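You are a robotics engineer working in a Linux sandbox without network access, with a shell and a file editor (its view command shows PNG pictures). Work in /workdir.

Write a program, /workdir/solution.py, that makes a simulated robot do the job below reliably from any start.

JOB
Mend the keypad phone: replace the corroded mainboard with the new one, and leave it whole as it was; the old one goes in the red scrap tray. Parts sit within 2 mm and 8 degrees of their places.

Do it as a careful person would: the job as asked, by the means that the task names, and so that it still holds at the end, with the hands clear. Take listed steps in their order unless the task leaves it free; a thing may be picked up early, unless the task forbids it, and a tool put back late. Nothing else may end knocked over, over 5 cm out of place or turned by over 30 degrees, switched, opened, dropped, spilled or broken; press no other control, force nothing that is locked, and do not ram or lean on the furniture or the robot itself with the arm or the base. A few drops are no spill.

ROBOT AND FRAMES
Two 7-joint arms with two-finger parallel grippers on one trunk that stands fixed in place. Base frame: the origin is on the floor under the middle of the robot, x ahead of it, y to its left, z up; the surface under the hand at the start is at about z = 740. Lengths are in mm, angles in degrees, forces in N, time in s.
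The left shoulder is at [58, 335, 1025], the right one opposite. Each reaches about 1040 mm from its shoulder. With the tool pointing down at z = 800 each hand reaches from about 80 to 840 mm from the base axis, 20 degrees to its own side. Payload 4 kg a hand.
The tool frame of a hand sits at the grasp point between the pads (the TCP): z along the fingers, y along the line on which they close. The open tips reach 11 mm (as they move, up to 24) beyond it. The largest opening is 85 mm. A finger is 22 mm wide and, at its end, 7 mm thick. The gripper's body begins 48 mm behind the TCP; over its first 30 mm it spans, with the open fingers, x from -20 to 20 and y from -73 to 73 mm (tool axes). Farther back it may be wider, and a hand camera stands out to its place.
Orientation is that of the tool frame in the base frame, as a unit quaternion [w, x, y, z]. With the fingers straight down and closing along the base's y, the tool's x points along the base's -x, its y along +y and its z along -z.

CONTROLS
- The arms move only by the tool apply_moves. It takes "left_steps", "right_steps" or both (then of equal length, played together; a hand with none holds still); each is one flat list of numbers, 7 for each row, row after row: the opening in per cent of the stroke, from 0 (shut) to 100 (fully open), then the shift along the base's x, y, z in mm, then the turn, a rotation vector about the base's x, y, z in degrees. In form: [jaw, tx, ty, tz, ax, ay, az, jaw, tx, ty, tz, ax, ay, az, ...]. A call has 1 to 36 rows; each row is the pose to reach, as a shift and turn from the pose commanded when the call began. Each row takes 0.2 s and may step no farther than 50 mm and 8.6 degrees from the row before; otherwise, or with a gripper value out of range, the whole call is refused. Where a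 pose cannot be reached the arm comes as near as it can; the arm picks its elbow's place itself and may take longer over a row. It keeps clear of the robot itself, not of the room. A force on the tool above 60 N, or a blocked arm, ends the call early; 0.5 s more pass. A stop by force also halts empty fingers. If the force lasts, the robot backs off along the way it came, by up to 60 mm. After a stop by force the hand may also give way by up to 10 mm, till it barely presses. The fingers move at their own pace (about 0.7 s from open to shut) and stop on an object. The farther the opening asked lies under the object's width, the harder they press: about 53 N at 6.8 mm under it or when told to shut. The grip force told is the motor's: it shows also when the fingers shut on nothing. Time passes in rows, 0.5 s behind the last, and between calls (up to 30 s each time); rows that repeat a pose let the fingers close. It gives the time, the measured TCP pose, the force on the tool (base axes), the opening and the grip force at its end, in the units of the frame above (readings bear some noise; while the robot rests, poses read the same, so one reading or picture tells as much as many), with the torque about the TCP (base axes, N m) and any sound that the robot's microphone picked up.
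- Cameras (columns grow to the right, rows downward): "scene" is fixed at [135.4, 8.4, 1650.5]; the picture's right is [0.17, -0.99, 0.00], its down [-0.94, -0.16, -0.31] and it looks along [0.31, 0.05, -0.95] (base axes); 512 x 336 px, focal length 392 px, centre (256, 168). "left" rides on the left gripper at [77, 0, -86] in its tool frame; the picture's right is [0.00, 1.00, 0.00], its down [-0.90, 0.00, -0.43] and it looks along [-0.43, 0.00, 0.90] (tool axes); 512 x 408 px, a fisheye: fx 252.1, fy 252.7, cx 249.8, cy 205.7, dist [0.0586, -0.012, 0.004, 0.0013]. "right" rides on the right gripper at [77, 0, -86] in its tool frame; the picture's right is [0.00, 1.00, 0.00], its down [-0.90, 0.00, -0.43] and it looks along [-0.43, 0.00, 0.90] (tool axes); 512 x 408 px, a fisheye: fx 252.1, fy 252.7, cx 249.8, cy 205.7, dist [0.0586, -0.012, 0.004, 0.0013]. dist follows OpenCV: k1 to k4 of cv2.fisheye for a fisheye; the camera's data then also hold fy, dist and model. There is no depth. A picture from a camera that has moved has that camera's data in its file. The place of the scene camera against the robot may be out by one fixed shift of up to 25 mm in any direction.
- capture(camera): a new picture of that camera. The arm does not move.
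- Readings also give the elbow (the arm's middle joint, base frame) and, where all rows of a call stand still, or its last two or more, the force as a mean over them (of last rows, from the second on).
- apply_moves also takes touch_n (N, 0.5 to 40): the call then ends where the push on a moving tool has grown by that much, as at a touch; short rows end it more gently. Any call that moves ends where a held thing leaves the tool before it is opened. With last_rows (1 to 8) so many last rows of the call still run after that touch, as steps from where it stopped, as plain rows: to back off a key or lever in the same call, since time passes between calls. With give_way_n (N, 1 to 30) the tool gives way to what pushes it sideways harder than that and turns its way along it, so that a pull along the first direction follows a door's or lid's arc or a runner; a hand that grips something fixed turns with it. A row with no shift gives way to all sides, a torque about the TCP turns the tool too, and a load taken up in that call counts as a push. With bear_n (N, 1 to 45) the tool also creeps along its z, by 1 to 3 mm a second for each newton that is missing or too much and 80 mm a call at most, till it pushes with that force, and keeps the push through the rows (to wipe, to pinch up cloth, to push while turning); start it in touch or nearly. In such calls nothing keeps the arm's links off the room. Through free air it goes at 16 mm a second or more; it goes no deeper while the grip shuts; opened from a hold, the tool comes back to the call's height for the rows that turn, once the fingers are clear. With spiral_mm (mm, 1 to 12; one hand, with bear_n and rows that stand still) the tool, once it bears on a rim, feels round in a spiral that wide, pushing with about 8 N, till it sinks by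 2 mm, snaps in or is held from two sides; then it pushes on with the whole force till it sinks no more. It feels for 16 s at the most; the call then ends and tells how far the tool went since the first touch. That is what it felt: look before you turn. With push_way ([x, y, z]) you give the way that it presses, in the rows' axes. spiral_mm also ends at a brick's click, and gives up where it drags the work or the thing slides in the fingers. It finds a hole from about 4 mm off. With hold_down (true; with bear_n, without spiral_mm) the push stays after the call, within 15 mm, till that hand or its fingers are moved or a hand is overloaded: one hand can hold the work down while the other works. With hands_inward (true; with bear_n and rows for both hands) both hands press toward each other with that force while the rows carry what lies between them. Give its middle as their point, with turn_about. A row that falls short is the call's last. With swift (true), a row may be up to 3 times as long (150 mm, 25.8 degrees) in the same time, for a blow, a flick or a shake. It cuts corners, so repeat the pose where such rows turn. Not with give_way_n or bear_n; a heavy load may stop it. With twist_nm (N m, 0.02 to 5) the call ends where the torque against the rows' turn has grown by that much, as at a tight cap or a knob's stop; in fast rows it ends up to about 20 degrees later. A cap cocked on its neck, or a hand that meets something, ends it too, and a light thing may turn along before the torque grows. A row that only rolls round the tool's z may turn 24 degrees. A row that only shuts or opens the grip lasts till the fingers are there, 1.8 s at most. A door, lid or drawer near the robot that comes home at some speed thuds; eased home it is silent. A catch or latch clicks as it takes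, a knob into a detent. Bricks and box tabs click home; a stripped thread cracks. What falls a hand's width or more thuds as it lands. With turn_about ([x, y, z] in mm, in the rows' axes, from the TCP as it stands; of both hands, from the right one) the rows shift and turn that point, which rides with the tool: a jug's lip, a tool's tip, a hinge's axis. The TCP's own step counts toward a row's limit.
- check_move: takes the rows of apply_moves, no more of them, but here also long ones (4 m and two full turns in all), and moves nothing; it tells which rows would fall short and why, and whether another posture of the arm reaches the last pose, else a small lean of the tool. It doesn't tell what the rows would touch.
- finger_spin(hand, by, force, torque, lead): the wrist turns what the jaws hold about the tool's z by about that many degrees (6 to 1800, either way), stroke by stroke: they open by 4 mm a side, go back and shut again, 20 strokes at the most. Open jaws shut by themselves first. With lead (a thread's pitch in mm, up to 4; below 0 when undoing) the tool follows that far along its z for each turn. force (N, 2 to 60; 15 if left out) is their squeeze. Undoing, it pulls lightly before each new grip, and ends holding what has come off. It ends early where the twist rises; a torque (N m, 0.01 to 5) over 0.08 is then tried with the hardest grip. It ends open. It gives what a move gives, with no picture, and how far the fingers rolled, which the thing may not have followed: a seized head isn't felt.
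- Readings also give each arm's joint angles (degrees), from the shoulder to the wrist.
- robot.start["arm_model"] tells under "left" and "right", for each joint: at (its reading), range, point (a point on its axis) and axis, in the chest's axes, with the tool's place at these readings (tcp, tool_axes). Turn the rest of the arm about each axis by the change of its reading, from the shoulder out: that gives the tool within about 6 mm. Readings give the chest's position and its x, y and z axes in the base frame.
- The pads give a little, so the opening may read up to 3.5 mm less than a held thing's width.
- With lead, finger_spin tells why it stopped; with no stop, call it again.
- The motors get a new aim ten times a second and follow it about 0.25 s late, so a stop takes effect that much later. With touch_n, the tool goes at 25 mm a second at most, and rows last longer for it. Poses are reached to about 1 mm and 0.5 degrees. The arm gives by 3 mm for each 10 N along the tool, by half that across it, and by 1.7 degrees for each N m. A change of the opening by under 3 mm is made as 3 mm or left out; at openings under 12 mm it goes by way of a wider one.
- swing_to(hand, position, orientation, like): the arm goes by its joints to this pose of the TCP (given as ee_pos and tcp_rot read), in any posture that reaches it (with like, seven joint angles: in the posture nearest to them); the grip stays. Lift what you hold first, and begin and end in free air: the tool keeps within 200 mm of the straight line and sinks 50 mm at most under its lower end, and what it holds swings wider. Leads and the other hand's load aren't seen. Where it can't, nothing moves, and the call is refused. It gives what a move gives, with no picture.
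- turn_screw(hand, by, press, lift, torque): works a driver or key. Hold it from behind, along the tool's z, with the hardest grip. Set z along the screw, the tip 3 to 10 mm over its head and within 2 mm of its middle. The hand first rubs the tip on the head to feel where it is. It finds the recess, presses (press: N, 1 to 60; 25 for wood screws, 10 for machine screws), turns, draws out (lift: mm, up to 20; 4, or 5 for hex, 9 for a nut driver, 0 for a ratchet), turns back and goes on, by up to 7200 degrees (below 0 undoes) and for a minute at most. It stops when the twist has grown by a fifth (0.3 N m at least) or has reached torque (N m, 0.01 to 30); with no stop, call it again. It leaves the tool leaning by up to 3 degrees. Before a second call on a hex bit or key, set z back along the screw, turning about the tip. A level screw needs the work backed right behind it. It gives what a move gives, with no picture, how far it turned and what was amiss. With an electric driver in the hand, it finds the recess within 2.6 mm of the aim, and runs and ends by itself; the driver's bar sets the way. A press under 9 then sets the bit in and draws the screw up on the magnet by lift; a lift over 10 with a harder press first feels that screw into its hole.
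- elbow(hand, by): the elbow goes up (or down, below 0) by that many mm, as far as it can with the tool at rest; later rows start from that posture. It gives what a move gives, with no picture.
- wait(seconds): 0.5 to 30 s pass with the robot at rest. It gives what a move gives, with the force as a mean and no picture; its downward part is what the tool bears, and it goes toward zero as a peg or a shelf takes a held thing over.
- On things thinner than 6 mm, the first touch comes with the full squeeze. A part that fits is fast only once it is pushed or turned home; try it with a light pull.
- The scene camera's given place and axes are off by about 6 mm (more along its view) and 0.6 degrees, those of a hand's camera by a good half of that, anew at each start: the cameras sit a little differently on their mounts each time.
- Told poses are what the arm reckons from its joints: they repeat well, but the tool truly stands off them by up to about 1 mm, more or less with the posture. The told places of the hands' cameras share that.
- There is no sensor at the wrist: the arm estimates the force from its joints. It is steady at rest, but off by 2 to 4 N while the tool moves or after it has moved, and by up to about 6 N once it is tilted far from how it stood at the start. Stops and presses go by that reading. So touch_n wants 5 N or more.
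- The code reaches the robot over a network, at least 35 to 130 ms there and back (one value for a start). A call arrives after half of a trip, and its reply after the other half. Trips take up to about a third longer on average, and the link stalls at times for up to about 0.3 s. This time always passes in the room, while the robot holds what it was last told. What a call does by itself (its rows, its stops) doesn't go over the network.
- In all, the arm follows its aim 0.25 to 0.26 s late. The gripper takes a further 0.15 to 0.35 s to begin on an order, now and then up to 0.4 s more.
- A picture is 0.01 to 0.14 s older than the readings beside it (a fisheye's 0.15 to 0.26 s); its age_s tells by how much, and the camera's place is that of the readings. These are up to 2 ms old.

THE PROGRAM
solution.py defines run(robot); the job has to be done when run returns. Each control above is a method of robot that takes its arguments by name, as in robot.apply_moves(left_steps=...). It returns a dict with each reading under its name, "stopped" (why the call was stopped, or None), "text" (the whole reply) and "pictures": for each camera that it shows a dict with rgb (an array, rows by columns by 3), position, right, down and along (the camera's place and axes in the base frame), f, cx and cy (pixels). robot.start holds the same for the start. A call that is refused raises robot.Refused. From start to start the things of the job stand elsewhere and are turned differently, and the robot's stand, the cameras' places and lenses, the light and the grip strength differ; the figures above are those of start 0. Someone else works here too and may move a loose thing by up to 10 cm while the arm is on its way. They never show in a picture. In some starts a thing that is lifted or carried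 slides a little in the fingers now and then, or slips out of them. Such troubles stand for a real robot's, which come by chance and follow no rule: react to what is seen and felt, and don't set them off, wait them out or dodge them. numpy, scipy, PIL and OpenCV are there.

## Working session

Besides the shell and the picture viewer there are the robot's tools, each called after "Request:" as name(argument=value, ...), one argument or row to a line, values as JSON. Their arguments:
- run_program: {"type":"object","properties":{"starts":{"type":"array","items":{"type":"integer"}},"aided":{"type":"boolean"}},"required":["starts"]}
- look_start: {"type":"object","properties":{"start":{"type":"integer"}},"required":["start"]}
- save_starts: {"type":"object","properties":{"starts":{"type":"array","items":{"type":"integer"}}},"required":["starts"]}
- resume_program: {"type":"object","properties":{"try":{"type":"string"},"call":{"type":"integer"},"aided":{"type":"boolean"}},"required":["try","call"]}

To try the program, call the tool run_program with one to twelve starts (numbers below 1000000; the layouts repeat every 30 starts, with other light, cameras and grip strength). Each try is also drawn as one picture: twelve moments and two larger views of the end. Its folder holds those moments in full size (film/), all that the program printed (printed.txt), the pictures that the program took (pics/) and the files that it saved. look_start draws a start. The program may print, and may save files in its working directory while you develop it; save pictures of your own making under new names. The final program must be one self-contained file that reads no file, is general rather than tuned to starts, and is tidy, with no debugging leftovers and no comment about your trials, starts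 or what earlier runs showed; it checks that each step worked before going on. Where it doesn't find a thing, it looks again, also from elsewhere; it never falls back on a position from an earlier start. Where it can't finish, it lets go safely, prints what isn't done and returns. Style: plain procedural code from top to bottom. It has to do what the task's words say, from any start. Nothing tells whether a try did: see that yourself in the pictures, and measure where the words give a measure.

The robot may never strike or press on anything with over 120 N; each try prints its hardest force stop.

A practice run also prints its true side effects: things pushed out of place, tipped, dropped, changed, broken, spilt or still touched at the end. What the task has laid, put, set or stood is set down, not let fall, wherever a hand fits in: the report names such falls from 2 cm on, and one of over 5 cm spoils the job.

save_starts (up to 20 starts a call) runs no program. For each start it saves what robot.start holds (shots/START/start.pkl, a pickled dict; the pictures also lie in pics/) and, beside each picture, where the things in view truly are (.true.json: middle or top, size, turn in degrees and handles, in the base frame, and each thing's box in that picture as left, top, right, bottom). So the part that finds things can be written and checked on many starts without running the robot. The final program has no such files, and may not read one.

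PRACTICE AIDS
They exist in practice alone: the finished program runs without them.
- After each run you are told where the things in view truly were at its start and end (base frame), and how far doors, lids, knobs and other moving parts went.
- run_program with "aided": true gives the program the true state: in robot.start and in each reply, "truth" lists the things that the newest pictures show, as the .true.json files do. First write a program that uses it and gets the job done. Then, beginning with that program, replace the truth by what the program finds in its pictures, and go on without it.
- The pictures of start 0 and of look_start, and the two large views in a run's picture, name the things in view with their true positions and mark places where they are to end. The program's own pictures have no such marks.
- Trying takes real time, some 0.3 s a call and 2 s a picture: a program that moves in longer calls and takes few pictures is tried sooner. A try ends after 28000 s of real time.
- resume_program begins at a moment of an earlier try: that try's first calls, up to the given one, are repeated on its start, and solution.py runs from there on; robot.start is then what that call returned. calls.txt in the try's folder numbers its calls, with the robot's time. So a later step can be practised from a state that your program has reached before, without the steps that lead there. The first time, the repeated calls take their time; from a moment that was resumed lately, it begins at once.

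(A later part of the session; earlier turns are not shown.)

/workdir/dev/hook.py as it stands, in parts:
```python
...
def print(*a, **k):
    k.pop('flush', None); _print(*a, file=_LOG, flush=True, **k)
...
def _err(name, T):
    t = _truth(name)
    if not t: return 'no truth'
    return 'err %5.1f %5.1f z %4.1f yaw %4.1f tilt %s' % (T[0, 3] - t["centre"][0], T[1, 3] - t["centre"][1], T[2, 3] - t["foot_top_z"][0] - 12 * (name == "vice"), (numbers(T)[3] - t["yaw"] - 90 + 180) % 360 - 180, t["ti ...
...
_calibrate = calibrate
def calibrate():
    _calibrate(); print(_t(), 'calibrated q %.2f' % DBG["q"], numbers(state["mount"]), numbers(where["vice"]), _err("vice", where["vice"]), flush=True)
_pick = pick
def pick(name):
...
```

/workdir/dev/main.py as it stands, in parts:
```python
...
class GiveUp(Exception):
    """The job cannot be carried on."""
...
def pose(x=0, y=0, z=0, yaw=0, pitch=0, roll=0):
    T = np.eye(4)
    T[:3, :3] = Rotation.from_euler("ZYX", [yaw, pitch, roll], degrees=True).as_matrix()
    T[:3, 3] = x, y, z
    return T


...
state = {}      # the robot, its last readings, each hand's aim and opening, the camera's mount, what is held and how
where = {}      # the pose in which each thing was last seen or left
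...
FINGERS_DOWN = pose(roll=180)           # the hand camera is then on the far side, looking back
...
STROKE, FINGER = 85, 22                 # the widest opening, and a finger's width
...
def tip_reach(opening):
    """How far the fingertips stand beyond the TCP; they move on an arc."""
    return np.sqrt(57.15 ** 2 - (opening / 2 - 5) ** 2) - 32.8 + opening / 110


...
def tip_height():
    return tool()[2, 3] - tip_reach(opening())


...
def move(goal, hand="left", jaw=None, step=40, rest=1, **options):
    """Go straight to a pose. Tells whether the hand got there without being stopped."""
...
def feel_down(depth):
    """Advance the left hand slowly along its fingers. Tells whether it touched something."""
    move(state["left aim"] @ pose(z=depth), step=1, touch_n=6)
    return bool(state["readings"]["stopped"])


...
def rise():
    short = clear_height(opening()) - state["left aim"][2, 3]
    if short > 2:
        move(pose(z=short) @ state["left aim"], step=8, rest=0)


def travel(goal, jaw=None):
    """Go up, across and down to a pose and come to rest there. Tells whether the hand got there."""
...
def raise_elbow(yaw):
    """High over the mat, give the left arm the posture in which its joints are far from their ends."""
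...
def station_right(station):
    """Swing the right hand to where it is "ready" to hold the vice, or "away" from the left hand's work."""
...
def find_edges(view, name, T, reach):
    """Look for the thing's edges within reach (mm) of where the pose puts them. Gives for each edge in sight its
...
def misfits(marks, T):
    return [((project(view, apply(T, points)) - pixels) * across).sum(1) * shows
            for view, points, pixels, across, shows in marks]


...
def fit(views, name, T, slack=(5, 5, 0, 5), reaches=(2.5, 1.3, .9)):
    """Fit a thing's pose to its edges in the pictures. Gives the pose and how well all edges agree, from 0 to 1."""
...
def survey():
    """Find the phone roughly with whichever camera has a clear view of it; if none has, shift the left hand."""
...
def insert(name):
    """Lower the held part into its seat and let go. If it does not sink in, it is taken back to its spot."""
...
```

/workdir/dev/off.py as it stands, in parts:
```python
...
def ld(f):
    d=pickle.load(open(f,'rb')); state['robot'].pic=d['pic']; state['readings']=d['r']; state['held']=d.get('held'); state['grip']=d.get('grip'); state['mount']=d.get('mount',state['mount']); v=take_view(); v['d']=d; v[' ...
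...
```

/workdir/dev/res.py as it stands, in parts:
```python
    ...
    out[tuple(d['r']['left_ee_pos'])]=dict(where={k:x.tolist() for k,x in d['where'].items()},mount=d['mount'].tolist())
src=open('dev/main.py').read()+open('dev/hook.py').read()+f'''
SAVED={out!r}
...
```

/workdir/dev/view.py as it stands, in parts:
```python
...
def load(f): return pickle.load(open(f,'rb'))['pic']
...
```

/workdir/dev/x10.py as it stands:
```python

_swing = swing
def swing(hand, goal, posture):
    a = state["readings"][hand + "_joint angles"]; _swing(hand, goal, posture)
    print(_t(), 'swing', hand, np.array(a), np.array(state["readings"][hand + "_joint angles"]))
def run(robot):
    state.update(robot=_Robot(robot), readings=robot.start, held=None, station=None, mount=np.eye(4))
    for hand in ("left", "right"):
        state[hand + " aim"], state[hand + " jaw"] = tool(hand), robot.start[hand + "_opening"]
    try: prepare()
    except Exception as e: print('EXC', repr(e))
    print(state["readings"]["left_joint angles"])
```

```bash
cd /workdir; grep -A22 "home small camera" runs/055_start334/log.txt | cut -c1-170; echo; grep -A16 "home shield lid" runs/055_start448/log.txt | cut -c1-170; echo; grep -A16 "home battery T" runs/055_start103/log.txt | cut -c1-190
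```

```text
   474      home small camera True proud -0.23
   476 v053 look shield lid    ok s 0.99 q 1.00 d [ 0.2 -0.1  0.4] lvl -12.3 err  -1.0  -0.1 z -0.4 yaw  0.1 tilt 0
The shield lid: the fingers did not get hold of it.
Searching for the shield lid.
   501 v056 examine shield lid True s 0.99 qflat 0.04 lvl -14.4 [0.7 0.  0. ] err  -1.4   0.2 z -2.5 yaw -0.3 tilt 0
The shield lid: the fingers did not get down to it.
Searching for the shield lid.
   517 v059 examine shield lid True s 0.99 qflat 0.02 lvl -12.8 [ 0.8 -0.5 -0.4] err  -1.1   0.4 z -0.9 yaw -0.2 tilt 0
   534      picked shield lid touch 1.0 grip [-0.   0.1 24.5] tips 0.3 op 23.9 g 26.6 q 0.02
   542      release shield lid lvl -12.0
The shield lid: it lay askew and is taken anew.
   549 v060 look shield lid    ok s 0.99 q 1.00 d [-0.8 -1.1  0. ] lvl -12.3 err  -1.3  -0.4 z -0.4 yaw  0.0 tilt 0
   563      picked shield lid touch 0.3 grip [ 0.2  0.  24.3] tips 0.4 op 28.0 g 26.5 q 1.00
   565 v061 look vice          ok s 0.51 q 1.00 d [-0.2  0.5  0.1] lvl 0.0 err  -0.7  -0.1 z -0.1 yaw  0.5 tilt 0
   567 v062 look new board     ok s 0.65 q 1.00 d [ 0.2 -0.   0. ] lvl 7.4 err  -0.6  -0.1 z -0.7 yaw  0.5 tilt 0
   580      wiggle shield lid [-0.   0.1  0.4] -> [-0.1  0.3  0.3] F [0.0, -2.9, 1.8]
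   580      release shield lid lvl 9.3
   585 v063 look vice          ok s 0.66 q 1.00 d [ 0.3  0.  -0.1] lvl 0.0 err  -0.4  -0.0 z -0.1 yaw  0.4 tilt 0
   586 v064 look shield lid    ok s 0.97 q 0.83 d [-0.2  0.6  0.5] lvl 9.0 err  -1.5   1.0 z -0.1 yaw -0.1 tilt 0
   594      home shield lid True proud -0.03
   596 v065 look mid frame     ok s 0.99 q 1.00 d [ 0.2  0.4 -0. ] lvl -12.3 err  -0.8   0.1 z -0.4 yaw  0.2 tilt 0
   608      picked mid frame touch 0.1 grip [-0.   0.  23.5] tips 3.0 op 54.0 g 55.0 q 1.00
   610 v066 look vice          ok s 0.51 q 1.00 d [0.1 0.2 0.1] lvl 0.0 err  -0.3   0.2 z -0.1 yaw  0.5 tilt 0

   509      home shield lid True proud 0.07
   511 v058 look mid frame     ok s 0.99 q 1.00 d [-0.1 -0.3  0. ] lvl -12.3 err  -0.1  -0.2 z -1.3 yaw  0.3 tilt 0
   523      picked mid frame touch 0.2 grip [ 0.2  0.  23.6] tips 3.1 op 54.0 g 33.7 q 1.00
   525 v059 look vice          ok s 0.51 q 1.00 d [-0.   0.3  0.1] lvl 0.0 err  -0.4  -0.4 z -1.0 yaw -0.1 tilt 0
   541      wiggle mid frame [0.5 0.4 5.5] -> [-0.2  0.1  4.5] F [0.5, 3.9, 0.2]
   554      wiggle mid frame [-0.1 -0.   3.3] -> [ 0.1 -0.1  3.3] F [1.3, 3.8, 3.3]
   566      wiggle mid frame [ 0.  -0.4  3.1] -> [ 0.1 -0.5  3.1] F [0.8, 3.5, 2.4]
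   575      release mid frame lvl -10.1
The mid frame: it did not go into its seat.
   580 v060 look mid frame     ok s 0.99 q 1.00 d [-0.5 -1.  -0.3] lvl -10.1 err  -0.2  -0.7 z  0.9 yaw -0.7 tilt 0
   594      picked mid frame touch -2.0 grip [ 0.2  0.  24.1] tips 3.6 op 54.0 g 33.1 q 1.00
   597 v061 look vice          ok s 0.51 q 1.00 d [ 0.1 -0.8 -0.1] lvl 0.0 err  -0.3  -0.2 z -1.0 yaw -0.1 tilt 0
   611      wiggle mid frame [-0.2  0.2  2.1] -> [-0.1  0.2  2.4] F [-1.6, 1.7, -0.8]
   623      wiggle mid frame [-0.1 -0.   1.5] -> [-0.  -0.1  1.5] F [-1.5, 3.3, 2.6]
   623      release mid frame lvl 6.5
   628 v062 look vice          ok s 0.66 q 1.00 d [ 0.7 -0.6 -0.1] lvl 0.0 err   0.4  -0.7 z -1.0 yaw -0.2 tilt 0
   629 v063 look mid frame     ok s 0.99 q 0.86 d [ 0.5 -0.3 -0.1] lvl 5.0 err   1.0  -1.0 z -2.0 yaw -0.3 tilt 0

   673      home battery True proud -0.37
   675 v070 look camera cover  ok s 0.98 q 1.00 d [0.2 0.3 0.1] lvl -12.3 err   0.4   0.2 z -0.5 yaw  0.0 tilt 0
   687      picked camera cover touch 0.4 grip [ 0.2  0.  22.2] tips 1.7 op 54.0 g 49.0 q 1.00
   691 v071 look vice          ok s 0.51 q 1.00 d [-0.6  0.2  0. ] lvl 0.0 err   0.8   0.3 z -0.2 yaw -0.2 tilt 0
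   707      wiggle camera cover [ 0.2 -0.1  1.5] -> [-0.2 -0.   1.2] F [-0.1, 0.1, 4.6]
   707      release camera cover lvl 16.2
   712 v072 look vice          ok s 0.66 q 1.00 d [-0.3  0.7 -0. ] lvl 0.0 err   0.5   1.0 z -0.2 yaw -0.2 tilt 0
   713 v073 look camera cover  NO s 0.44 q 0.23 d [-0.9 -0.8  0.4] lvl 15.0 err  14.4   0.7 z -0.2 yaw  0.3 tilt 2
Searching for the camera cover.
   721 v076 examine camera cover True s 0.97 qflat 1.00 lvl 14.7 [2.3 0.  0. ] err   0.3   0.2 z -0.5 yaw  0.3 tilt 2
   737      picked camera cover touch nan grip [-0.1  0.  22.5] tips 2.1 op 54.0 g 48.9 q 1.00
   747      release camera cover lvl -12.1
The camera cover: it lay askew and is taken anew.
   752 v078 look camera cover  ok s 0.98 q 1.00 d [ 0.6  0.2 -0. ] lvl -12.3 err   0.3  -0.2 z -0.5 yaw  0.3 tilt 0
   765      picked camera cover touch -0.1 grip [-0.3  0.  22.3] tips 1.8 op 54.0 g 49.0 q 1.00
   768 v079 look vice          ok s 0.51 q 1.00 d [ 0.5 -0.7 -0.1] lvl 0.0 err   1.0   0.3 z -0.2 yaw -0.3 tilt 0
   786      wiggle camera cover [ 0.  -0.7  0.5] -> [-0.1 -0.4  0.5] F [0.0, 0.7, 3.5]
```

```bash
cd /workdir; awk '$2>474 && $2<520{printf "%s:%.1f%s ", $1,$2-p,($4=="capture"?"C":"")} {p=$2}' runs/055_start334/calls.txt; cat > solution.py <<'EOF'
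def run(robot):
    print("\n".join(l[:260] for l in robot.start["text"].splitlines() if not l.startswith(("right", "chest"))))
EOF
```

```text
320:1.9 321:0.1C 322:1.4 323:3.2 324:2.3 325:0.9 326:1.0 327:1.0 328:0.9 329:1.8 330:1.7 331:2.0 332:1.9 333:0.0C 334:4.2 335:0.0C 336:2.5 337:0.0C 338:4.8 339:3.2 340:1.8 341:1.8 342:0.1C 343:3.3 344:0.1C 345:1.0 346:0.0C 
```

Request:
resume_program(
  try="055_start334",
  call=329,
)

```text
start 334: the program ran to its end; ended at 488 s after 0 calls; force stops 0; side effects: none; picture: runs/056_start334/film.png
truly, at the start (base frame, mm): new mainboard middle [435.0, 0.0, 756.0], turned -90.0 degrees; front shell middle [380.0, 115.0, 763.0], turned -90.0 degrees; mid frame middle [380.0, 115.0, 769.0], turned -90.0 degrees; battery cover middle [355.0, 115.0, 777.0], turned -90.0 degrees; camera cover middle [417.0, 115.0, 777.0], turned -90.0 degrees; red scrap tray top [335.0, -120.0, 750.0], turned -90.0 degrees; scrap tray middle [335.0, -120.0, 755.0], turned -90.0 degrees; keypad phone leaflet middle [670.0, 51.0, 873.0], turned -85.0 degrees; phone vice middle [380.0, 115.0, 754.0], turned -90.0 degrees; grey work board middle [380.0, 115.0, 747.0], turned -90.0 degrees
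truly, at the end (base frame, mm): new mainboard middle [381.0, 119.0, 768.0], turned -89.0 degrees; shield lid middle [317.0, 253.0, 748.0], turned -89.0 degrees; small camera middle [428.0, 120.0, 771.0], turned -88.0 degrees; slim battery middle [405.0, 320.0, 749.0], turned -90.0 degrees; front shell middle [381.0, 119.0, 763.0], turned -89.0 degrees; mid frame middle [443.0, 240.0, 752.0], turned -90.0 degrees; battery cover middle [485.0, 330.0, 750.0], turned -90.0 degrees; camera cover middle [355.0, 400.0, 750.0], turned -90.0 degrees; corroded mainboard middle [336.0, -119.0, 752.0], turned -90.0 degrees; red scrap tray top [336.0, -119.0, 750.0], turned -90.0 degrees; grey work board middle [380.0, 117.0, 747.0], turned -90.0 degrees; phone vice middle [381.0, 119.0, 754.0], turned -89.0 degrees; scrap tray middle [336.0, -119.0, 755.0], turned -90.0 degrees; keypad phone leaflet middle [670.0, 51.0, 873.0], turned -85.0 degrees
time_s: 488.3
left_ee_pos: [346.6, 254.0, 770.2]
left_tcp_rot: [0.002, 1.0, 0.001, 0.003]
left_wrist_force: [0.4, -2.3, -1.9]
left_mean force: [0.2, -2.16, -1.12]
left_wrist_torque: [0.18, 0.19, 0.11]
left_opening: 23.7
left_grip_force: 0.1
left_joint angles: [21.1, 31.2, 8.7, 135.0, -18.7, 14.5, 4.5]
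left_elbow: [266.1, 256.0, 1383.9]
left joints allow a turn about the tool's z of: [260.0, -240.0]
```

Request:
resume_program(
  try="055_start334",
  call=339,
)

```text
start 334: the program ran to its end; ended at 509 s after 0 calls; force stops 0; side effects: kp board is still touched; picture: runs/057_start334/film.png
truly, at the start (base frame, mm): new mainboard middle [435.0, 0.0, 756.0], turned -90.0 degrees; front shell middle [380.0, 115.0, 763.0], turned -90.0 degrees; mid frame middle [380.0, 115.0, 769.0], turned -90.0 degrees; battery cover middle [355.0, 115.0, 777.0], turned -90.0 degrees; camera cover middle [417.0, 115.0, 777.0], turned -90.0 degrees; red scrap tray top [335.0, -120.0, 750.0], turned -90.0 degrees; scrap tray middle [335.0, -120.0, 755.0], turned -90.0 degrees; keypad phone leaflet middle [670.0, 51.0, 873.0], turned -85.0 degrees; phone vice middle [380.0, 115.0, 754.0], turned -90.0 degrees; grey work board middle [380.0, 115.0, 747.0], turned -90.0 degrees
truly, at the end (base frame, mm): new mainboard middle [381.0, 119.0, 768.0], turned -89.0 degrees; shield lid middle [317.0, 253.0, 748.0], turned -89.0 degrees; small camera middle [428.0, 120.0, 770.0], turned -88.0 degrees; slim battery middle [405.0, 320.0, 749.0], turned -90.0 degrees; ringer middle [348.0, 313.0, 748.0], turned -90.0 degrees; front shell middle [381.0, 119.0, 763.0], turned -89.0 degrees; mid frame middle [443.0, 240.0, 752.0], turned -90.0 degrees; battery cover middle [485.0, 330.0, 750.0], turned -90.0 degrees; camera cover middle [355.0, 400.0, 750.0], turned -90.0 degrees; corroded mainboard middle [336.0, -119.0, 752.0], turned -90.0 degrees; red scrap tray top [336.0, -119.0, 750.0], turned -90.0 degrees; grey work board middle [380.0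, 117.0, 747.0], turned -90.0 degrees; phone vice middle [381.0, 119.0, 753.0], turned -89.0 degrees; scrap tray middle [336.0, -119.0, 755.0], turned -90.0 degrees; keypad phone leaflet middle [670.0, 51.0, 873.0], turned -85.0 degrees
time_s: 508.6
left_ee_pos: [315.4, 252.3, 776.4]
left_tcp_rot: [0.001, 1.0, 0.007, 0.0]
left_wrist_force: [1.8, -1.0, 3.5]
left_wrist_torque: [-0.01, 0.21, 0.27]
left_opening: 35.6
left_grip_force: 0.1
left_joint angles: [-31.0, 62.7, -78.9, 137.9, 78.3, 62.9, -102.2]
left_elbow: [373.0, 530.0, 1223.1]
left joints allow a turn about the tool's z of: [290.0, -240.0]
stopped in row 13 (left hand): the force on the tool changed by as much as was asked; the commanded pose now lies on the row's line, as far along as the tool got
```

```bash
cd /workdir; cp dev/main.py solution.py; python -m pyflakes solution.py 2>/dev/null; sed -n '/^def swing/,/^def hold_vice/p;/^def survey/,/^def view_from/p;/^def grasp/,/^def pick/p;/^def handle/,$p' solution.py; awk 'length>120' solution.py
```

```text
def swing(hand, goal, posture):
    turn = np.roll(Rotation.from_matrix(goal[:3, :3]).as_quat(), 1)
    state["readings"] = state["robot"].swing_to(hand=hand, position=goal[:3, 3].tolist(),
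                                                orientation=turn.tolist(), like=posture)
    state[hand + " aim"] = tool(hand)


def raise_elbow(yaw):
    """High over the mat, give the left arm the posture in which its joints are far from their ends."""
    move(pose(z=PLATE + 300 - tool()[2, 3]) @ state["left aim"])
    for x, y in ((430, 230), (380, 200), (480, 160)):
        with suppress(state["robot"].Refused):
            swing("left", pose(x, y, PLATE + 300, yaw) @ FINGERS_DOWN, [15, 10, 0, 90, 0, 80, yaw - 15])
            return
    raise GiveUp("the left arm found no way into its working posture")


def holding_pose(x):
    """The right hand leaning away from the left, a corner of its shut fingertips on the vice's plate."""
    return where["vice"] @ pose(x, -46, yaw=105, pitch=-55, roll=180) @ pose(11, 0, -tip_reach(0))


def station_right(station):
    """Swing the right hand to where it is "ready" to hold the vice, or "away" from the left hand's work."""
    if station == state["station"]:
        return
    if station == "ready":
        swing("right", pose(0, -130, 110) @ holding_pose(10), [5, 40, 0, 105, -60, 68, 143])
    else:
        swing("right", pose(*where["vice"][:3, 3] + [20, -430, 240], pitch=180), [0, 15, 0, 98, 0, 68, 172])
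    state["station"] = station


def hold_vice(x):
def survey():
    """Find the phone roughly with whichever camera has a clear view of it; if none has, shift the left hand."""
    for x, y in ((-80, 0), (0, 100), (80, 0)):
        for eye in ("left", "right", "scene"):
            view = make_view(state["robot"].capture(camera=eye)["pictures"][eye])
            score, where["vice"] = search(view, "phone", pose(430, 0, PLATE), 330, 20)[0]
            if score > .75:
                return
        move(pose(x, y) @ state["left aim"])
    raise GiveUp("the phone was not found")


def calibrate():
    """Measure the vice and the left camera's true place on the hand together, from views all round the phone.
    The plate's height is then taken by touch."""
    raise_elbow(180)
    views = []
    for x, z, yaw in ((0, 132, 180), (0, 132, -90), (0, 132, 0), (-55, 200, 0), (-30, 77, 0)):
        move(where["vice"] @ pose(x, 0, z, yaw) @ FINGERS_DOWN, jaw=STROKE, rest=2)
        views.append(take_view())
    marks = []
    for view in views:
        T = search(view, "phone", where["vice"], 60, 20)[0][1]
        T, quality = fit([view], "phone", T, (5, 5, 10, 3), (4, 2, 1))
        if quality > .5:
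            marks += find_edges(view, "phone", T, 1.5)
    if len(marks) < 9:
        raise GiveUp("the phone was not found")
    T[2, 3] = where["vice"][2, 3]
    T = solve(marks, T, (10, 10, 0, 3, 0, 0, 5, 5, 8, 1, 1, 1), 5)
    slack = (5, 5, 0, 2, 0, 0, 3, 3, 3, .5, .5, .5)
    where["vice"], quality = fit(views, "vice", T, slack)
    if quality < .5:
        raise GiveUp("the vice was not found")
    if not travel(where["vice"] @ pose(z=8 + tip_reach(78)) @ FINGERS_DOWN, 78) or not feel_down(16):
        raise GiveUp("the vice's plate was not felt")
    where["vice"][2, 3] = tip_height()
    where["vice"], _ = fit(views, "vice", where["vice"], slack)


def view_from(name, T, higher=0):
def grasp(name):
    """Grip a part; each failure to do so outside the phone brings on the next way of taking it."""
    beside = THINGS[name]["grip"][2]
    height = beside + THINGS[name]["tips"]
    ways = grips(name)
    misses = astray.get(name, -1)
    turn, x, width = ways[0 if in_phone(name) else max(misses, 0) % len(ways)]
    T = where[name] @ pose(yaw=turn)
    if not in_phone(name):
        astray[name] = misses + 1
    elif name == "small camera":
        # Its socket leaves little of its base to hold, so it is drawn out by its barrel.
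        width, height = 8, 4.3
    # Close to the shoulder the elbow cannot fold enough, unless the hand leans away from it.
    lean = 13 if norm(T[:2, 3] - SHOULDER) < 260 else 0

    def tips_at(z, gap):
        corner = FINGER / 2 * np.sin(np.radians(lean))
        return T @ pose(x, 0, z + corner, pitch=lean) @ pose(z=tip_reach(gap)) @ FINGERS_DOWN

    if not travel(tips_at(beside + 5, width + PLAY), width + PLAY):
        raise Mishap("the fingers did not get down to it")
    if feel_down(10):
        # A touch beside the part gives a truer height than the arm's own reckoning.
        touched = (tool() - tips_at(0, opening()))[:3, 3] @ T[:3, 2]
        if -3.5 < touched - beside < 1.5:
            T = T @ pose(z=touched - beside)
        else:
            height = max(height, touched + .2)
    settle(tips_at(height, width))
    set_fingers(width - (8 if width > 40 else 4))
    state["width"] = width
    if not gripping():
        set_fingers(width + PLAY)
        raise Mishap("the fingers did not get hold of it")
    astray.pop(name, None)
    state["askew"] = misses >= 0 or lean or on_vice(name)
    # The fingers centre the part and square it up, but along its length it stays as it was seen.
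    x, _, z = apply(inv(T), tool()[:3, 3])
    state["held"], state["grip"] = name, pose(yaw=turn) @ pose(x, 0, z, pitch=lean) @ FINGERS_DOWN


def pick(name):
def handle(name, put, is_done):
    """Look at a part, and pick it up and put it, until it is seen to be where it belongs."""
    for tries_left in range(14, -1, -1):
        try:
            locate(name)
            if is_done(name):
                return
            if tries_left:
                pick(name)
                put(name)
        except Mishap as mishap:
            print(f"The {name}: {mishap}.")
            if abs(state["readings"]["left_joint angles"][0]) > 120:
                raise_elbow(0)
    raise GiveUp(f"the {name} could not be brought to its place")


def prepare():
    """Find the bench's things, and work out where the phone's parts sit and where they will wait."""
    survey()
    station_right("away")
    calibrate()
    find_on_mat("new board", PAD)
    find_on_mat("tray", MAT)
    for name in ["old board", *TAKE_APART[::-1]]:
        parent, x, z = THINGS[name]["seat"]
        where[name] = where[parent.replace("new", "old")] @ pose(x, 0, z)
    spots.update({name: where["vice"] @ pose(*THINGS[name]["spot"], MAT) for name in TAKE_APART})
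    spots.update({name: where[name] for name in ("old board", "new board")})
    state["snapped"] = {name for name in TAKE_APART if "hold_at" in THINGS[name]}


def run(robot):
    state.update(robot=robot, readings=robot.start, held=None, station=None, mount=np.eye(4))
    for hand in ("left", "right"):
        state[hand + " aim"], state[hand + " jaw"] = tool(hand), robot.start[hand + "_opening"]
    steps = [(f"take out the {name}", name, park, is_parked) for name in TAKE_APART]
    steps += [("put the old board in the scrap tray", "old board", scrap, is_scrapped)]
    steps += [(f"fit the {name}", name, insert, is_fitted) for name in BUILD_UP]
    try:
        prepare()
        while steps:
            handle(*steps[0][1:])
            steps.pop(0)
        print("The phone has its new board and is whole again; the old board lies in the scrap tray.")
    except (GiveUp, robot.Refused) as reason:
        print(f"Stopped: {reason}. Not done: {', '.join(step[0] for step in steps)}.")
        if state["held"]:
            with suppress(Mishap):
                park(state["held"])
    move(pose(z=150) @ state["left aim"])
```

```bash
cd /workdir; grep -h "calibrated" runs/03*/log.txt runs/04*/log.txt runs/05*/log.txt | awk '{print $4}' | sort | uniq -c | tr '\n' ' '; cat > /tmp/e.py <<'EOF'
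import sys; sys.path.insert(0,'dev')
from off import *
for run in ('runs/050_start2','runs/050_start25'):
    vs=[ld(f'{run}/v{k:03d}.pkl') for k in range(1,6)]; d=pickle.load(open(f'{run}/v006.pkl','rb')); state['mount']=d['mount']; T=d['where']['vice']
    print(run)
    for v in vs:
        marks=find_edges(v,'vice',T,.9)
        print([('%.1f/%.1f'%(np.mean((np.abs(m-np.clip(np.median(m),-.6,.6))<.8)&k[4]),np.median(m))) for m,k in zip(misfits(marks,T),marks)])
EOF
python /tmp/e.py
```

```text
      1 0.68       2 0.69       1 0.71       1 0.72       2 0.79       1 0.80       1 0.81       1 0.83       1 0.94       2 0.96       1 0.97       1 0.98      31 1.00 runs/050_start2
['1.0/0.0', '1.0/-0.1', '1.0/0.0', '1.0/0.0', '1.0/-0.2', '1.0/-0.1']
['1.0/0.7', '1.0/0.1', '1.0/0.1', '0.0/0.0', '0.6/0.0', '1.0/0.2']
['1.0/0.1', '1.0/0.0', '1.0/0.0', '1.0/-0.1', '1.0/0.0', '1.0/-0.1']
['1.0/-0.1', '1.0/0.0', '1.0/0.0', '1.0/0.1', '0.4/0.0', '1.0/0.0', '0.4/0.0', '1.0/-0.1']
['1.0/-0.2', '1.0/0.0', '1.0/0.0', '1.0/0.1', '1.0/-0.1', '1.0/-0.1']
runs/050_start25
['1.0/-0.1', '1.0/0.0', '1.0/0.0', '1.0/-0.1', '1.0/0.1', '1.0/-0.1']
['0.0/0.0', '0.9/0.1', '1.0/-0.1', '1.0/-0.1', '1.0/-0.1']
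['1.0/0.1', '1.0/-0.1', '1.0/0.0', '1.0/0.1', '1.0/-0.1', '1.0/0.0']
['1.0/0.0', '1.0/0.2', '1.0/0.1', '1.0/0.2', '0.4/0.0', '1.0/-0.1', '0.4/0.0', '1.0/0.0']
['1.0/0.0', '1.0/-0.1', '1.0/-0.1', '1.0/-0.2', '1.0/0.0', '1.0/0.1']
```

```bash
cd /workdir; python - <<'EOF'
s=open('dev/main.py').read()
def rep(a,b):
    global s
    assert s.count(a)==1,(s.count(a),a)
    s=s.replace(a,b)
rep('''def calibrate():
    """Measure the vice and the left camera's true place on the hand together, from views all round the phone.
    The plate's height is then taken by touch."""
    raise_elbow(180)
    views = []
''','''def calibrate(aside):
    """Measure the vice and the left camera's true place on the hand together, from views all round the phone.
    The plate's height is then taken by touch. Tells whether that worked."""
    raise_elbow(180)
    views, state["mount"] = [], np.eye(4)
''')
rep('move(where["vice"] @ pose(x, 0, z, yaw) @ FINGERS_DOWN, jaw=STROKE, rest=2)','move(where["vice"] @ pose(x, aside, z, yaw) @ FINGERS_DOWN, jaw=STROKE, rest=2)')
rep('''    if len(marks) < 9:
        raise GiveUp("the phone was not found")
''','''    if len(marks) < 9:
        return False
''')
rep('''    if quality < .5:
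        raise GiveUp("the vice was not found")
    if not travel(where["vice"] @ pose(z=8 + tip_reach(78)) @ FINGERS_DOWN, 78) or not feel_down(16):
        raise GiveUp("the vice's plate was not felt")
    where["vice"][2, 3] = tip_height()
    where["vice"], _ = fit(views, "vice", where["vice"], slack)
''','''    over_plate = where["vice"] @ pose(z=8 + tip_reach(78)) @ FINGERS_DOWN
    felt = quality > .4 and travel(over_plate, 78) and feel_down(16)
    if felt:
        where["vice"][2, 3] = tip_height()
        where["vice"], _ = fit(views, "vice", where["vice"], slack)
    rise()
    return felt
''')
rep('''    survey()
    station_right("away")
    calibrate()
''','''    for aside in (0, 20, -20):
        survey()
        station_right("away")
        if calibrate(aside):
            break
    else:
        raise GiveUp("the vice could not be measured")
''')
rep("with suppress(Mishap):\n                park","with suppress(Mishap, robot.Refused):\n                park")
open('dev/main.py','w').write(s)
h=open('dev/hook.py').read()
h=h.replace('''def calibrate():
    _calibrate(); print(''','''def calibrate(aside):
    ok = _calibrate(aside); print(ok, ''').replace('''_err("vice", where["vice"]), flush=True)
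''','''_err("vice", where["vice"]), flush=True); return ok
''')
open('dev/hook.py','w').write(h)
EOF
(cat dev/main.py dev/hook.py dev/x10.py; cat <<'EOF'
_cal2 = calibrate
def calibrate(aside):
    return _cal2(aside) and aside == -20
EOF
) > solution.py; python -c "import solution"; rm -f log.txt
```

```text
(no output)
```

Request:
run_program(
  starts=[5203],
  aided=true,
)

```text
start 5203: the program ran to its end; ended at 128 s after 60 calls; force stops 0; side effects: none; picture: runs/058_start5203/film.png
truly, at the start (base frame, mm): new mainboard middle [485.0, 50.0, 756.0], turned -90.0 degrees; front shell middle [430.0, 165.0, 763.0], turned -90.0 degrees; mid frame middle [430.0, 165.0, 769.0], turned -90.0 degrees; battery cover middle [405.0, 165.0, 777.0], turned -90.0 degrees; camera cover middle [467.0, 165.0, 777.0], turned -90.0 degrees; red scrap tray top [385.0, -70.0, 750.0], turned -90.0 degrees; scrap tray middle [385.0, -70.0, 755.0], turned -90.0 degrees; phone vice middle [430.0, 165.0, 754.0], turned -90.0 degrees; grey work board middle [430.0, 165.0, 747.0], turned -90.0 degrees; keypad phone leaflet middle [728.0, 176.0, 873.0], turned -96.0 degrees
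truly, at the end (base frame, mm): new mainboard middle [485.0, 50.0, 756.0], turned -90.0 degrees; front shell middle [430.0, 165.0, 763.0], turned -90.0 degrees; mid frame middle [430.0, 165.0, 769.0], turned -90.0 degrees; battery cover middle [405.0, 165.0, 777.0], turned -90.0 degrees; camera cover middle [467.0, 165.0, 777.0], turned -90.0 degrees; red scrap tray top [385.0, -70.0, 750.0], turned -90.0 degrees; scrap tray middle [385.0, -70.0, 755.0], turned -90.0 degrees; phone vice middle [430.0, 165.0, 754.0], turned -90.0 degrees; grey work board middle [430.0, 165.0, 747.0], turned -90.0 degrees; keypad phone leaflet middle [728.0, 176.0, 873.0], turned -96.0 degrees
```

```bash
cd /workdir; cp dev/main.py solution.py; cp dev/main.py dev/main_v5.py; cut -c1-170 runs/058_start5203/log.txt
```

```text
     3 swing right [ 41.5  18.1  -3.6  81.    1.2  80.9 134.9] [  5.7  15.4  -4.7  97.7   1.3  66.9 169.3]
    21 swing left [  26.7   21.1   52.1   85.4  -16.7   81.6 -154.1] [ 11.5  10.8  -4.3  92.2   1.   77.1 164.1]
True     45 calibrated q 1.00 [-2.7 -4.3 -1.6 -0.3  0.3 -0.1] [429.8 165.5 757.8   0.3   0.    0. ] err  -0.2   0.5 z -0.2 yaw  0.3 tilt 0
    58 swing left [ 59.1  15.9  47.1  90.  -11.7  79.3 -11.3] [ 15.6  10.6   1.   92.4  -0.4  77.  165.4]
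True     82 calibrated q 1.00 [-2.3 -4.9 -0.1  0.3  0.2 -0. ] [429.6 164.9 757.6  -0.3   0.    0. ] err  -0.4  -0.1 z -0.4 yaw -0.3 tilt 0
    95 swing left [ 57.9  15.6  45.4  90.1 -11.7  79.1 -10.9] [ 15.5  10.6   1.   92.5  -0.4  77.  165.5]
True    119 calibrated q 1.00 [-2.7 -4.8 -1.  -0.1  0.3 -0.2] [429.7 165.6 757.6   0.    0.    0. ] err  -0.3   0.6 z -0.4 yaw  0.0 tilt 0
   124 v017 look new board     ok s 0.85 q 0.86 d [0.5 0.2 0.2] lvl -4.3 err  -0.1   0.3 z -0.7 yaw  0.2 tilt 0
   128 v019 look tray          ok s 0.69 q 1.00 d [-0.5 -0.7  0.1] lvl -12.3 err  -0.5   0.5 z -0.7 yaw  0.1 tilt 0
[74.5, 44.2, 35.0, 95.2, -31.4, 50.6, -26.7]
```

```bash
cd /workdir; cmp dev/main.py solution.py && python -c "import solution" && awk 'length>120' solution.py
```

```text
(no output)
```

Request:
run_program(
  starts=[10023,10145,10236,10358,10449,10570,10661,10782,10874,10965],
)

```text
start 10023: the program ran to its end; ended at 746 s after 502 calls; force stops 0; side effects: none; picture: runs/059_start10023/film.png
truly, at the start (base frame, mm): new mainboard middle [535.0, 0.0, 756.0], turned -90.0 degrees; front shell middle [480.0, 115.0, 763.0], turned -90.0 degrees; mid frame middle [480.0, 115.0, 769.0], turned -90.0 degrees; battery cover middle [455.0, 115.0, 777.0], turned -90.0 degrees; camera cover middle [517.0, 115.0, 777.0], turned -90.0 degrees; red scrap tray top [435.0, -120.0, 750.0], turned -90.0 degrees; scrap tray middle [435.0, -120.0, 755.0], turned -90.0 degrees; phone vice middle [480.0, 115.0, 754.0], turned -90.0 degrees; grey work board middle [480.0, 115.0, 747.0], turned -90.0 degrees; keypad phone leaflet middle [803.0, 134.0, 873.0], turned -98.0 degrees
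truly, at the end (base frame, mm): front shell middle [482.0, 119.0, 763.0], turned -89.0 degrees; mid frame middle [482.0, 119.0, 769.0], turned -89.0 degrees; battery cover middle [457.0, 119.0, 777.0], turned -89.0 degrees; camera cover middle [520.0, 120.0, 777.0], turned -89.0 degrees; corroded mainboard middle [436.0, -118.0, 752.0], turned -90.0 degrees; red scrap tray top [436.0, -118.0, 750.0], turned -90.0 degrees; phone vice middle [482.0, 119.0, 754.0], turned -89.0 degrees; grey work board middle [481.0, 117.0, 747.0], turned -90.0 degrees; scrap tray middle [436.0, -118.0, 755.0], turned -90.0 degrees; keypad phone leaflet middle [803.0, 134.0, 873.0], turned -98.0 degrees
The phone has its new board and is whole again; the old board lies in the scrap tray.

start 10145: the program ran to its end; ended at 806 s after 522 calls; force stops 0; side effects: none; picture: runs/059_start10145/film.png
truly, at the start (base frame, mm): new mainboard middle [435.0, 0.0, 756.0], turned -90.0 degrees; front shell middle [380.0, 115.0, 763.0], turned -90.0 degrees; mid frame middle [380.0, 115.0, 769.0], turned -90.0 degrees; battery cover middle [355.0, 115.0, 777.0], turned -90.0 degrees; camera cover middle [417.0, 115.0, 777.0], turned -90.0 degrees; red scrap tray top [335.0, -120.0, 750.0], turned -90.0 degrees; scrap tray middle [335.0, -120.0, 755.0], turned -90.0 degrees; keypad phone leaflet middle [653.0, 107.0, 873.0], turned -88.0 degrees; phone vice middle [380.0, 115.0, 754.0], turned -90.0 degrees; grey work board middle [380.0, 115.0, 747.0], turned -90.0 degrees
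truly, at the end (base frame, mm): front shell middle [382.0, 118.0, 763.0], turned -89.0 degrees; mid frame middle [382.0, 118.0, 769.0], turned -89.0 degrees; battery cover middle [357.0, 118.0, 777.0], turned -89.0 degrees; camera cover middle [419.0, 119.0, 777.0], turned -89.0 degrees; corroded mainboard middle [336.0, -121.0, 752.0], turned -90.0 degrees; red scrap tray top [336.0, -120.0, 750.0], turned -90.0 degrees; phone vice middle [382.0, 118.0, 754.0], turned -89.0 degrees; grey work board middle [381.0, 116.0, 747.0], turned -90.0 degrees; scrap tray middle [336.0, -120.0, 755.0], turned -90.0 degrees; keypad phone leaflet middle [653.0, 107.0, 873.0], turned -88.0 degrees
The ringer: it slipped out of the fingers.
Searching for the ringer.
Searching for the ringer.
The ringer: it lay askew and is taken anew.
The phone has its new board and is whole again; the old board lies in the scrap tray.

start 10236: the program ran to its end; ended at 774 s after 513 calls; force stops 0; side effects: none; picture: runs/059_start10236/film.png
truly, at the start (base frame, mm): new mainboard middle [435.0, 0.0, 756.0], turned -90.0 degrees; front shell middle [380.0, 115.0, 763.0], turned -90.0 degrees; mid frame middle [380.0, 115.0, 769.0], turned -90.0 degrees; battery cover middle [355.0, 115.0, 777.0], turned -90.0 degrees; camera cover middle [417.0, 115.0, 777.0], turned -90.0 degrees; red scrap tray top [335.0, -120.0, 750.0], turned -90.0 degrees; scrap tray middle [335.0, -120.0, 755.0], turned -90.0 degrees; keypad phone leaflet middle [667.0, 45.0, 873.0], turned -86.0 degrees; phone vice middle [380.0, 115.0, 754.0], turned -90.0 degrees; grey work board middle [380.0, 115.0, 747.0], turned -90.0 degrees
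truly, at the end (base frame, mm): front shell middle [382.0, 119.0, 763.0], turned -89.0 degrees; mid frame middle [382.0, 119.0, 769.0], turned -89.0 degrees; battery cover middle [357.0, 119.0, 777.0], turned -88.0 degrees; camera cover middle [419.0, 120.0, 777.0], turned -89.0 degrees; corroded mainboard middle [337.0, -119.0, 752.0], turned -90.0 degrees; red scrap tray top [336.0, -119.0, 750.0], turned -90.0 degrees; phone vice middle [382.0, 119.0, 754.0], turned -89.0 degrees; grey work board middle [381.0, 117.0, 747.0], turned -90.0 degrees; scrap tray middle [336.0, -119.0, 755.0], turned -90.0 degrees; keypad phone leaflet middle [667.0, 45.0, 873.0], turned -86.0 degrees
The phone has its new board and is whole again; the old board lies in the scrap tray.

start 10358: the program ran to its end; ended at 769 s after 514 calls; force stops 0; side effects: none; picture: runs/059_start10358/film.png
truly, at the start (base frame, mm): new mainboard middle [435.0, 0.0, 756.0], turned -90.0 degrees; front shell middle [380.0, 115.0, 763.0], turned -90.0 degrees; mid frame middle [380.0, 115.0, 769.0], turned -90.0 degrees; battery cover middle [355.0, 115.0, 777.0], turned -90.0 degrees; camera cover middle [417.0, 115.0, 777.0], turned -90.0 degrees; red scrap tray top [335.0, -120.0, 750.0], turned -90.0 degrees; keypad phone leaflet middle [655.0, 101.0, 873.0], turned -89.0 degrees; scrap tray middle [335.0, -120.0, 755.0], turned -90.0 degrees; phone vice middle [380.0, 115.0, 754.0], turned -90.0 degrees; grey work board middle [380.0, 115.0, 747.0], turned -90.0 degrees
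truly, at the end (base frame, mm): front shell middle [382.0, 118.0, 763.0], turned -89.0 degrees; mid frame middle [382.0, 118.0, 769.0], turned -89.0 degrees; battery cover middle [357.0, 118.0, 777.0], turned -89.0 degrees; camera cover middle [419.0, 119.0, 777.0], turned -89.0 degrees; corroded mainboard middle [335.0, -120.0, 752.0], turned -90.0 degrees; red scrap tray top [335.0, -119.0, 750.0], turned -90.0 degrees; phone vice middle [382.0, 118.0, 754.0], turned -89.0 degrees; grey work board middle [381.0, 116.0, 747.0], turned -90.0 degrees; scrap tray middle [335.0, -119.0, 755.0], turned -90.0 degrees; keypad phone leaflet middle [655.0, 101.0, 873.0], turned -89.0 degrees
The phone has its new board and is whole again; the old board lies in the scrap tray.

start 10449: the program ran to its end; ended at 783 s after 509 calls; force stops 0; side effects: none; picture: runs/059_start10449/film.png
truly, at the start (base frame, mm): new mainboard middle [435.0, -50.0, 756.0], turned -90.0 degrees; front shell middle [380.0, 65.0, 763.0], turned -90.0 degrees; mid frame middle [380.0, 65.0, 769.0], turned -90.0 degrees; battery cover middle [355.0, 65.0, 777.0], turned -90.0 degrees; camera cover middle [417.0, 65.0, 777.0], turned -90.0 degrees; red scrap tray top [335.0, -170.0, 750.0], turned -90.0 degrees; keypad phone leaflet middle [684.0, 73.0, 873.0], turned -100.0 degrees; phone vice middle [380.0, 65.0, 754.0], turned -90.0 degrees; scrap tray middle [335.0, -170.0, 755.0], turned -90.0 degrees; grey work board middle [380.0, 65.0, 747.0], turned -90.0 degrees
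truly, at the end (base frame, mm): front shell middle [382.0, 68.0, 763.0], turned -89.0 degrees; mid frame middle [382.0, 68.0, 769.0], turned -89.0 degrees; battery cover middle [357.0, 68.0, 777.0], turned -89.0 degrees; camera cover middle [419.0, 69.0, 777.0], turned -89.0 degrees; corroded mainboard middle [336.0, -169.0, 752.0], turned -90.0 degrees; red scrap tray top [336.0, -169.0, 750.0], turned -90.0 degrees; phone vice middle [382.0, 68.0, 754.0], turned -89.0 degrees; grey work board middle [381.0, 66.0, 747.0], turned -90.0 degrees; scrap tray middle [336.0, -169.0, 755.0], turned -90.0 degrees; keypad phone leaflet middle [684.0, 73.0, 873.0], turned -100.0 degrees
The phone has its new board and is whole again; the old board lies in the scrap tray.

start 10570: the program ran to its end; ended at 769 s after 508 calls; force stops 0; side effects: none; picture: runs/059_start10570/film.png
truly, at the start (base frame, mm): new mainboard middle [435.0, 0.0, 756.0], turned -90.0 degrees; front shell middle [380.0, 115.0, 763.0], turned -90.0 degrees; mid frame middle [380.0, 115.0, 769.0], turned -90.0 degrees; battery cover middle [355.0, 115.0, 777.0], turned -90.0 degrees; camera cover middle [417.0, 115.0, 777.0], turned -90.0 degrees; red scrap tray top [335.0, -120.0, 750.0], turned -90.0 degrees; keypad phone leaflet middle [707.0, 104.0, 873.0], turned -88.0 degrees; phone vice middle [380.0, 115.0, 754.0], turned -90.0 degrees; grey work board middle [380.0, 115.0, 747.0], turned -90.0 degrees; scrap tray middle [335.0, -120.0, 755.0], turned -90.0 degrees
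truly, at the end (base frame, mm): front shell middle [381.0, 119.0, 763.0], turned -89.0 degrees; mid frame middle [381.0, 119.0, 769.0], turned -89.0 degrees; battery cover middle [356.0, 119.0, 777.0], turned -89.0 degrees; camera cover middle [419.0, 120.0, 777.0], turned -89.0 degrees; corroded mainboard middle [335.0, -118.0, 752.0], turned -90.0 degrees; red scrap tray top [336.0, -118.0, 750.0], turned -90.0 degrees; phone vice middle [381.0, 119.0, 754.0], turned -89.0 degrees; grey work board middle [380.0, 117.0, 747.0], turned -90.0 degrees; scrap tray middle [336.0, -118.0, 755.0], turned -90.0 degrees; keypad phone leaflet middle [707.0, 104.0, 873.0], turned -88.0 degrees
The phone has its new board and is whole again; the old board lies in the scrap tray.

start 10661: the program ran to its end; ended at 784 s after 498 calls; force stops 0; side effects: none; picture: runs/059_start10661/film.png
truly, at the start (base frame, mm): new mainboard middle [435.0, 0.0, 756.0], turned -90.0 degrees; front shell middle [380.0, 115.0, 763.0], turned -90.0 degrees; mid frame middle [380.0, 115.0, 769.0], turned -90.0 degrees; battery cover middle [355.0, 115.0, 777.0], turned -90.0 degrees; camera cover middle [417.0, 115.0, 777.0], turned -90.0 degrees; red scrap tray top [335.0, -120.0, 750.0], turned -90.0 degrees; scrap tray middle [335.0, -120.0, 755.0], turned -90.0 degrees; keypad phone leaflet middle [699.0, 105.0, 873.0], turned -88.0 degrees; phone vice middle [380.0, 115.0, 754.0], turned -90.0 degrees; grey work board middle [380.0, 115.0, 747.0], turned -90.0 degrees
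truly, at the end (base frame, mm): front shell middle [381.0, 119.0, 763.0], turned -89.0 degrees; mid frame middle [381.0, 119.0, 769.0], turned -89.0 degrees; battery cover middle [356.0, 119.0, 777.0], turned -89.0 degrees; camera cover middle [419.0, 120.0, 777.0], turned -89.0 degrees; corroded mainboard middle [335.0, -119.0, 752.0], turned -90.0 degrees; red scrap tray top [336.0, -118.0, 750.0], turned -90.0 degrees; phone vice middle [381.0, 119.0, 754.0], turned -89.0 degrees; grey work board middle [380.0, 117.0, 747.0], turned -90.0 degrees; scrap tray middle [336.0, -118.0, 755.0], turned -90.0 degrees; keypad phone leaflet middle [699.0, 105.0, 873.0], turned -88.0 degrees
The phone has its new board and is whole again; the old board lies in the scrap tray.

start 10782: the program ran to its end; ended at 745 s after 499 calls; force stops 0; side effects: none; picture: runs/059_start10782/film.png
truly, at the start (base frame, mm): new mainboard middle [435.0, 0.0, 756.0], turned -90.0 degrees; front shell middle [380.0, 115.0, 763.0], turned -90.0 degrees; mid frame middle [380.0, 115.0, 769.0], turned -90.0 degrees; battery cover middle [355.0, 115.0, 777.0], turned -90.0 degrees; camera cover middle [417.0, 115.0, 777.0], turned -90.0 degrees; red scrap tray top [335.0, -120.0, 750.0], turned -90.0 degrees; keypad phone leaflet middle [696.0, 161.0, 873.0], turned -87.0 degrees; phone vice middle [380.0, 115.0, 754.0], turned -90.0 degrees; grey work board middle [380.0, 115.0, 747.0], turned -90.0 degrees; scrap tray middle [335.0, -120.0, 755.0], turned -90.0 degrees
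truly, at the end (base frame, mm): front shell middle [381.0, 118.0, 763.0], turned -89.0 degrees; mid frame middle [381.0, 118.0, 769.0], turned -89.0 degrees; battery cover middle [356.0, 118.0, 777.0], turned -89.0 degrees; camera cover middle [419.0, 119.0, 777.0], turned -88.0 degrees; corroded mainboard middle [336.0, -119.0, 752.0], turned -90.0 degrees; red scrap tray top [336.0, -119.0, 750.0], turned -90.0 degrees; phone vice middle [381.0, 118.0, 754.0], turned -89.0 degrees; grey work board middle [381.0, 116.0, 747.0], turned -90.0 degrees; scrap tray middle [336.0, -119.0, 755.0], turned -90.0 degrees; keypad phone leaflet middle [696.0, 161.0, 873.0], turned -87.0 degrees
The phone has its new board and is whole again; the old board lies in the scrap tray.

start 10874: the program ran to its end; ended at 818 s after 538 calls; force stops 0; side effects: none; picture: runs/059_start10874/film.png
truly, at the start (base frame, mm): new mainboard middle [435.0, 0.0, 756.0], turned -90.0 degrees; front shell middle [380.0, 115.0, 763.0], turned -90.0 degrees; mid frame middle [380.0, 115.0, 769.0], turned -90.0 degrees; battery cover middle [355.0, 115.0, 777.0], turned -90.0 degrees; camera cover middle [417.0, 115.0, 777.0], turned -90.0 degrees; red scrap tray top [335.0, -120.0, 750.0], turned -90.0 degrees; scrap tray middle [335.0, -120.0, 755.0], turned -90.0 degrees; phone vice middle [380.0, 115.0, 754.0], turned -90.0 degrees; grey work board middle [380.0, 115.0, 747.0], turned -90.0 degrees; keypad phone leaflet middle [686.0, 55.0, 873.0], turned -97.0 degrees
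truly, at the end (base frame, mm): front shell middle [382.0, 118.0, 763.0], turned -89.0 degrees; mid frame middle [382.0, 118.0, 769.0], turned -89.0 degrees; battery cover middle [357.0, 118.0, 777.0], turned -89.0 degrees; camera cover middle [419.0, 119.0, 777.0], turned -89.0 degrees; corroded mainboard middle [335.0, -120.0, 752.0], turned -90.0 degrees; red scrap tray top [336.0, -119.0, 750.0], turned -90.0 degrees; phone vice middle [382.0, 118.0, 754.0], turned -89.0 degrees; grey work board middle [381.0, 116.0, 747.0], turned -90.0 degrees; scrap tray middle [336.0, -119.0, 755.0], turned -90.0 degrees; keypad phone leaflet middle [686.0, 55.0, 873.0], turned -97.0 degrees
The camera cover: it slipped out of the fingers.
Searching for the camera cover.
The camera cover: it lay askew and is taken anew.
The phone has its new board and is whole again; the old board lies in the scrap tray.

start 10965: the program ran to its end; ended at 768 s after 503 calls; force stops 0; side effects: none; picture: runs/059_start10965/film.png
truly, at the start (base frame, mm): new mainboard middle [485.0, 50.0, 756.0], turned -90.0 degrees; front shell middle [430.0, 165.0, 763.0], turned -90.0 degrees; mid frame middle [430.0, 165.0, 769.0], turned -90.0 degrees; battery cover middle [405.0, 165.0, 777.0], turned -90.0 degrees; camera cover middle [467.0, 165.0, 777.0], turned -90.0 degrees; red scrap tray top [385.0, -70.0, 750.0], turned -90.0 degrees; scrap tray middle [385.0, -70.0, 755.0], turned -90.0 degrees; keypad phone leaflet middle [745.0, 227.0, 873.0], turned -88.0 degrees; phone vice middle [430.0, 165.0, 754.0], turned -90.0 degrees; grey work board middle [430.0, 165.0, 747.0], turned -90.0 degrees
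truly, at the end (base frame, mm): front shell middle [433.0, 171.0, 763.0], turned -88.0 degrees; mid frame middle [433.0, 171.0, 769.0], turned -88.0 degrees; battery cover middle [408.0, 170.0, 777.0], turned -88.0 degrees; camera cover middle [470.0, 172.0, 777.0], turned -88.0 degrees; corroded mainboard middle [387.0, -67.0, 752.0], turned -90.0 degrees; red scrap tray top [386.0, -68.0, 750.0], turned -90.0 degrees; phone vice middle [433.0, 171.0, 754.0], turned -88.0 degrees; grey work board middle [431.0, 167.0, 747.0], turned -90.0 degrees; scrap tray middle [386.0, -68.0, 755.0], turned -90.0 degrees; keypad phone leaflet middle [745.0, 227.0, 873.0], turned -88.0 degrees
The phone has its new board and is whole again; the old board lies in the scrap tray.
```

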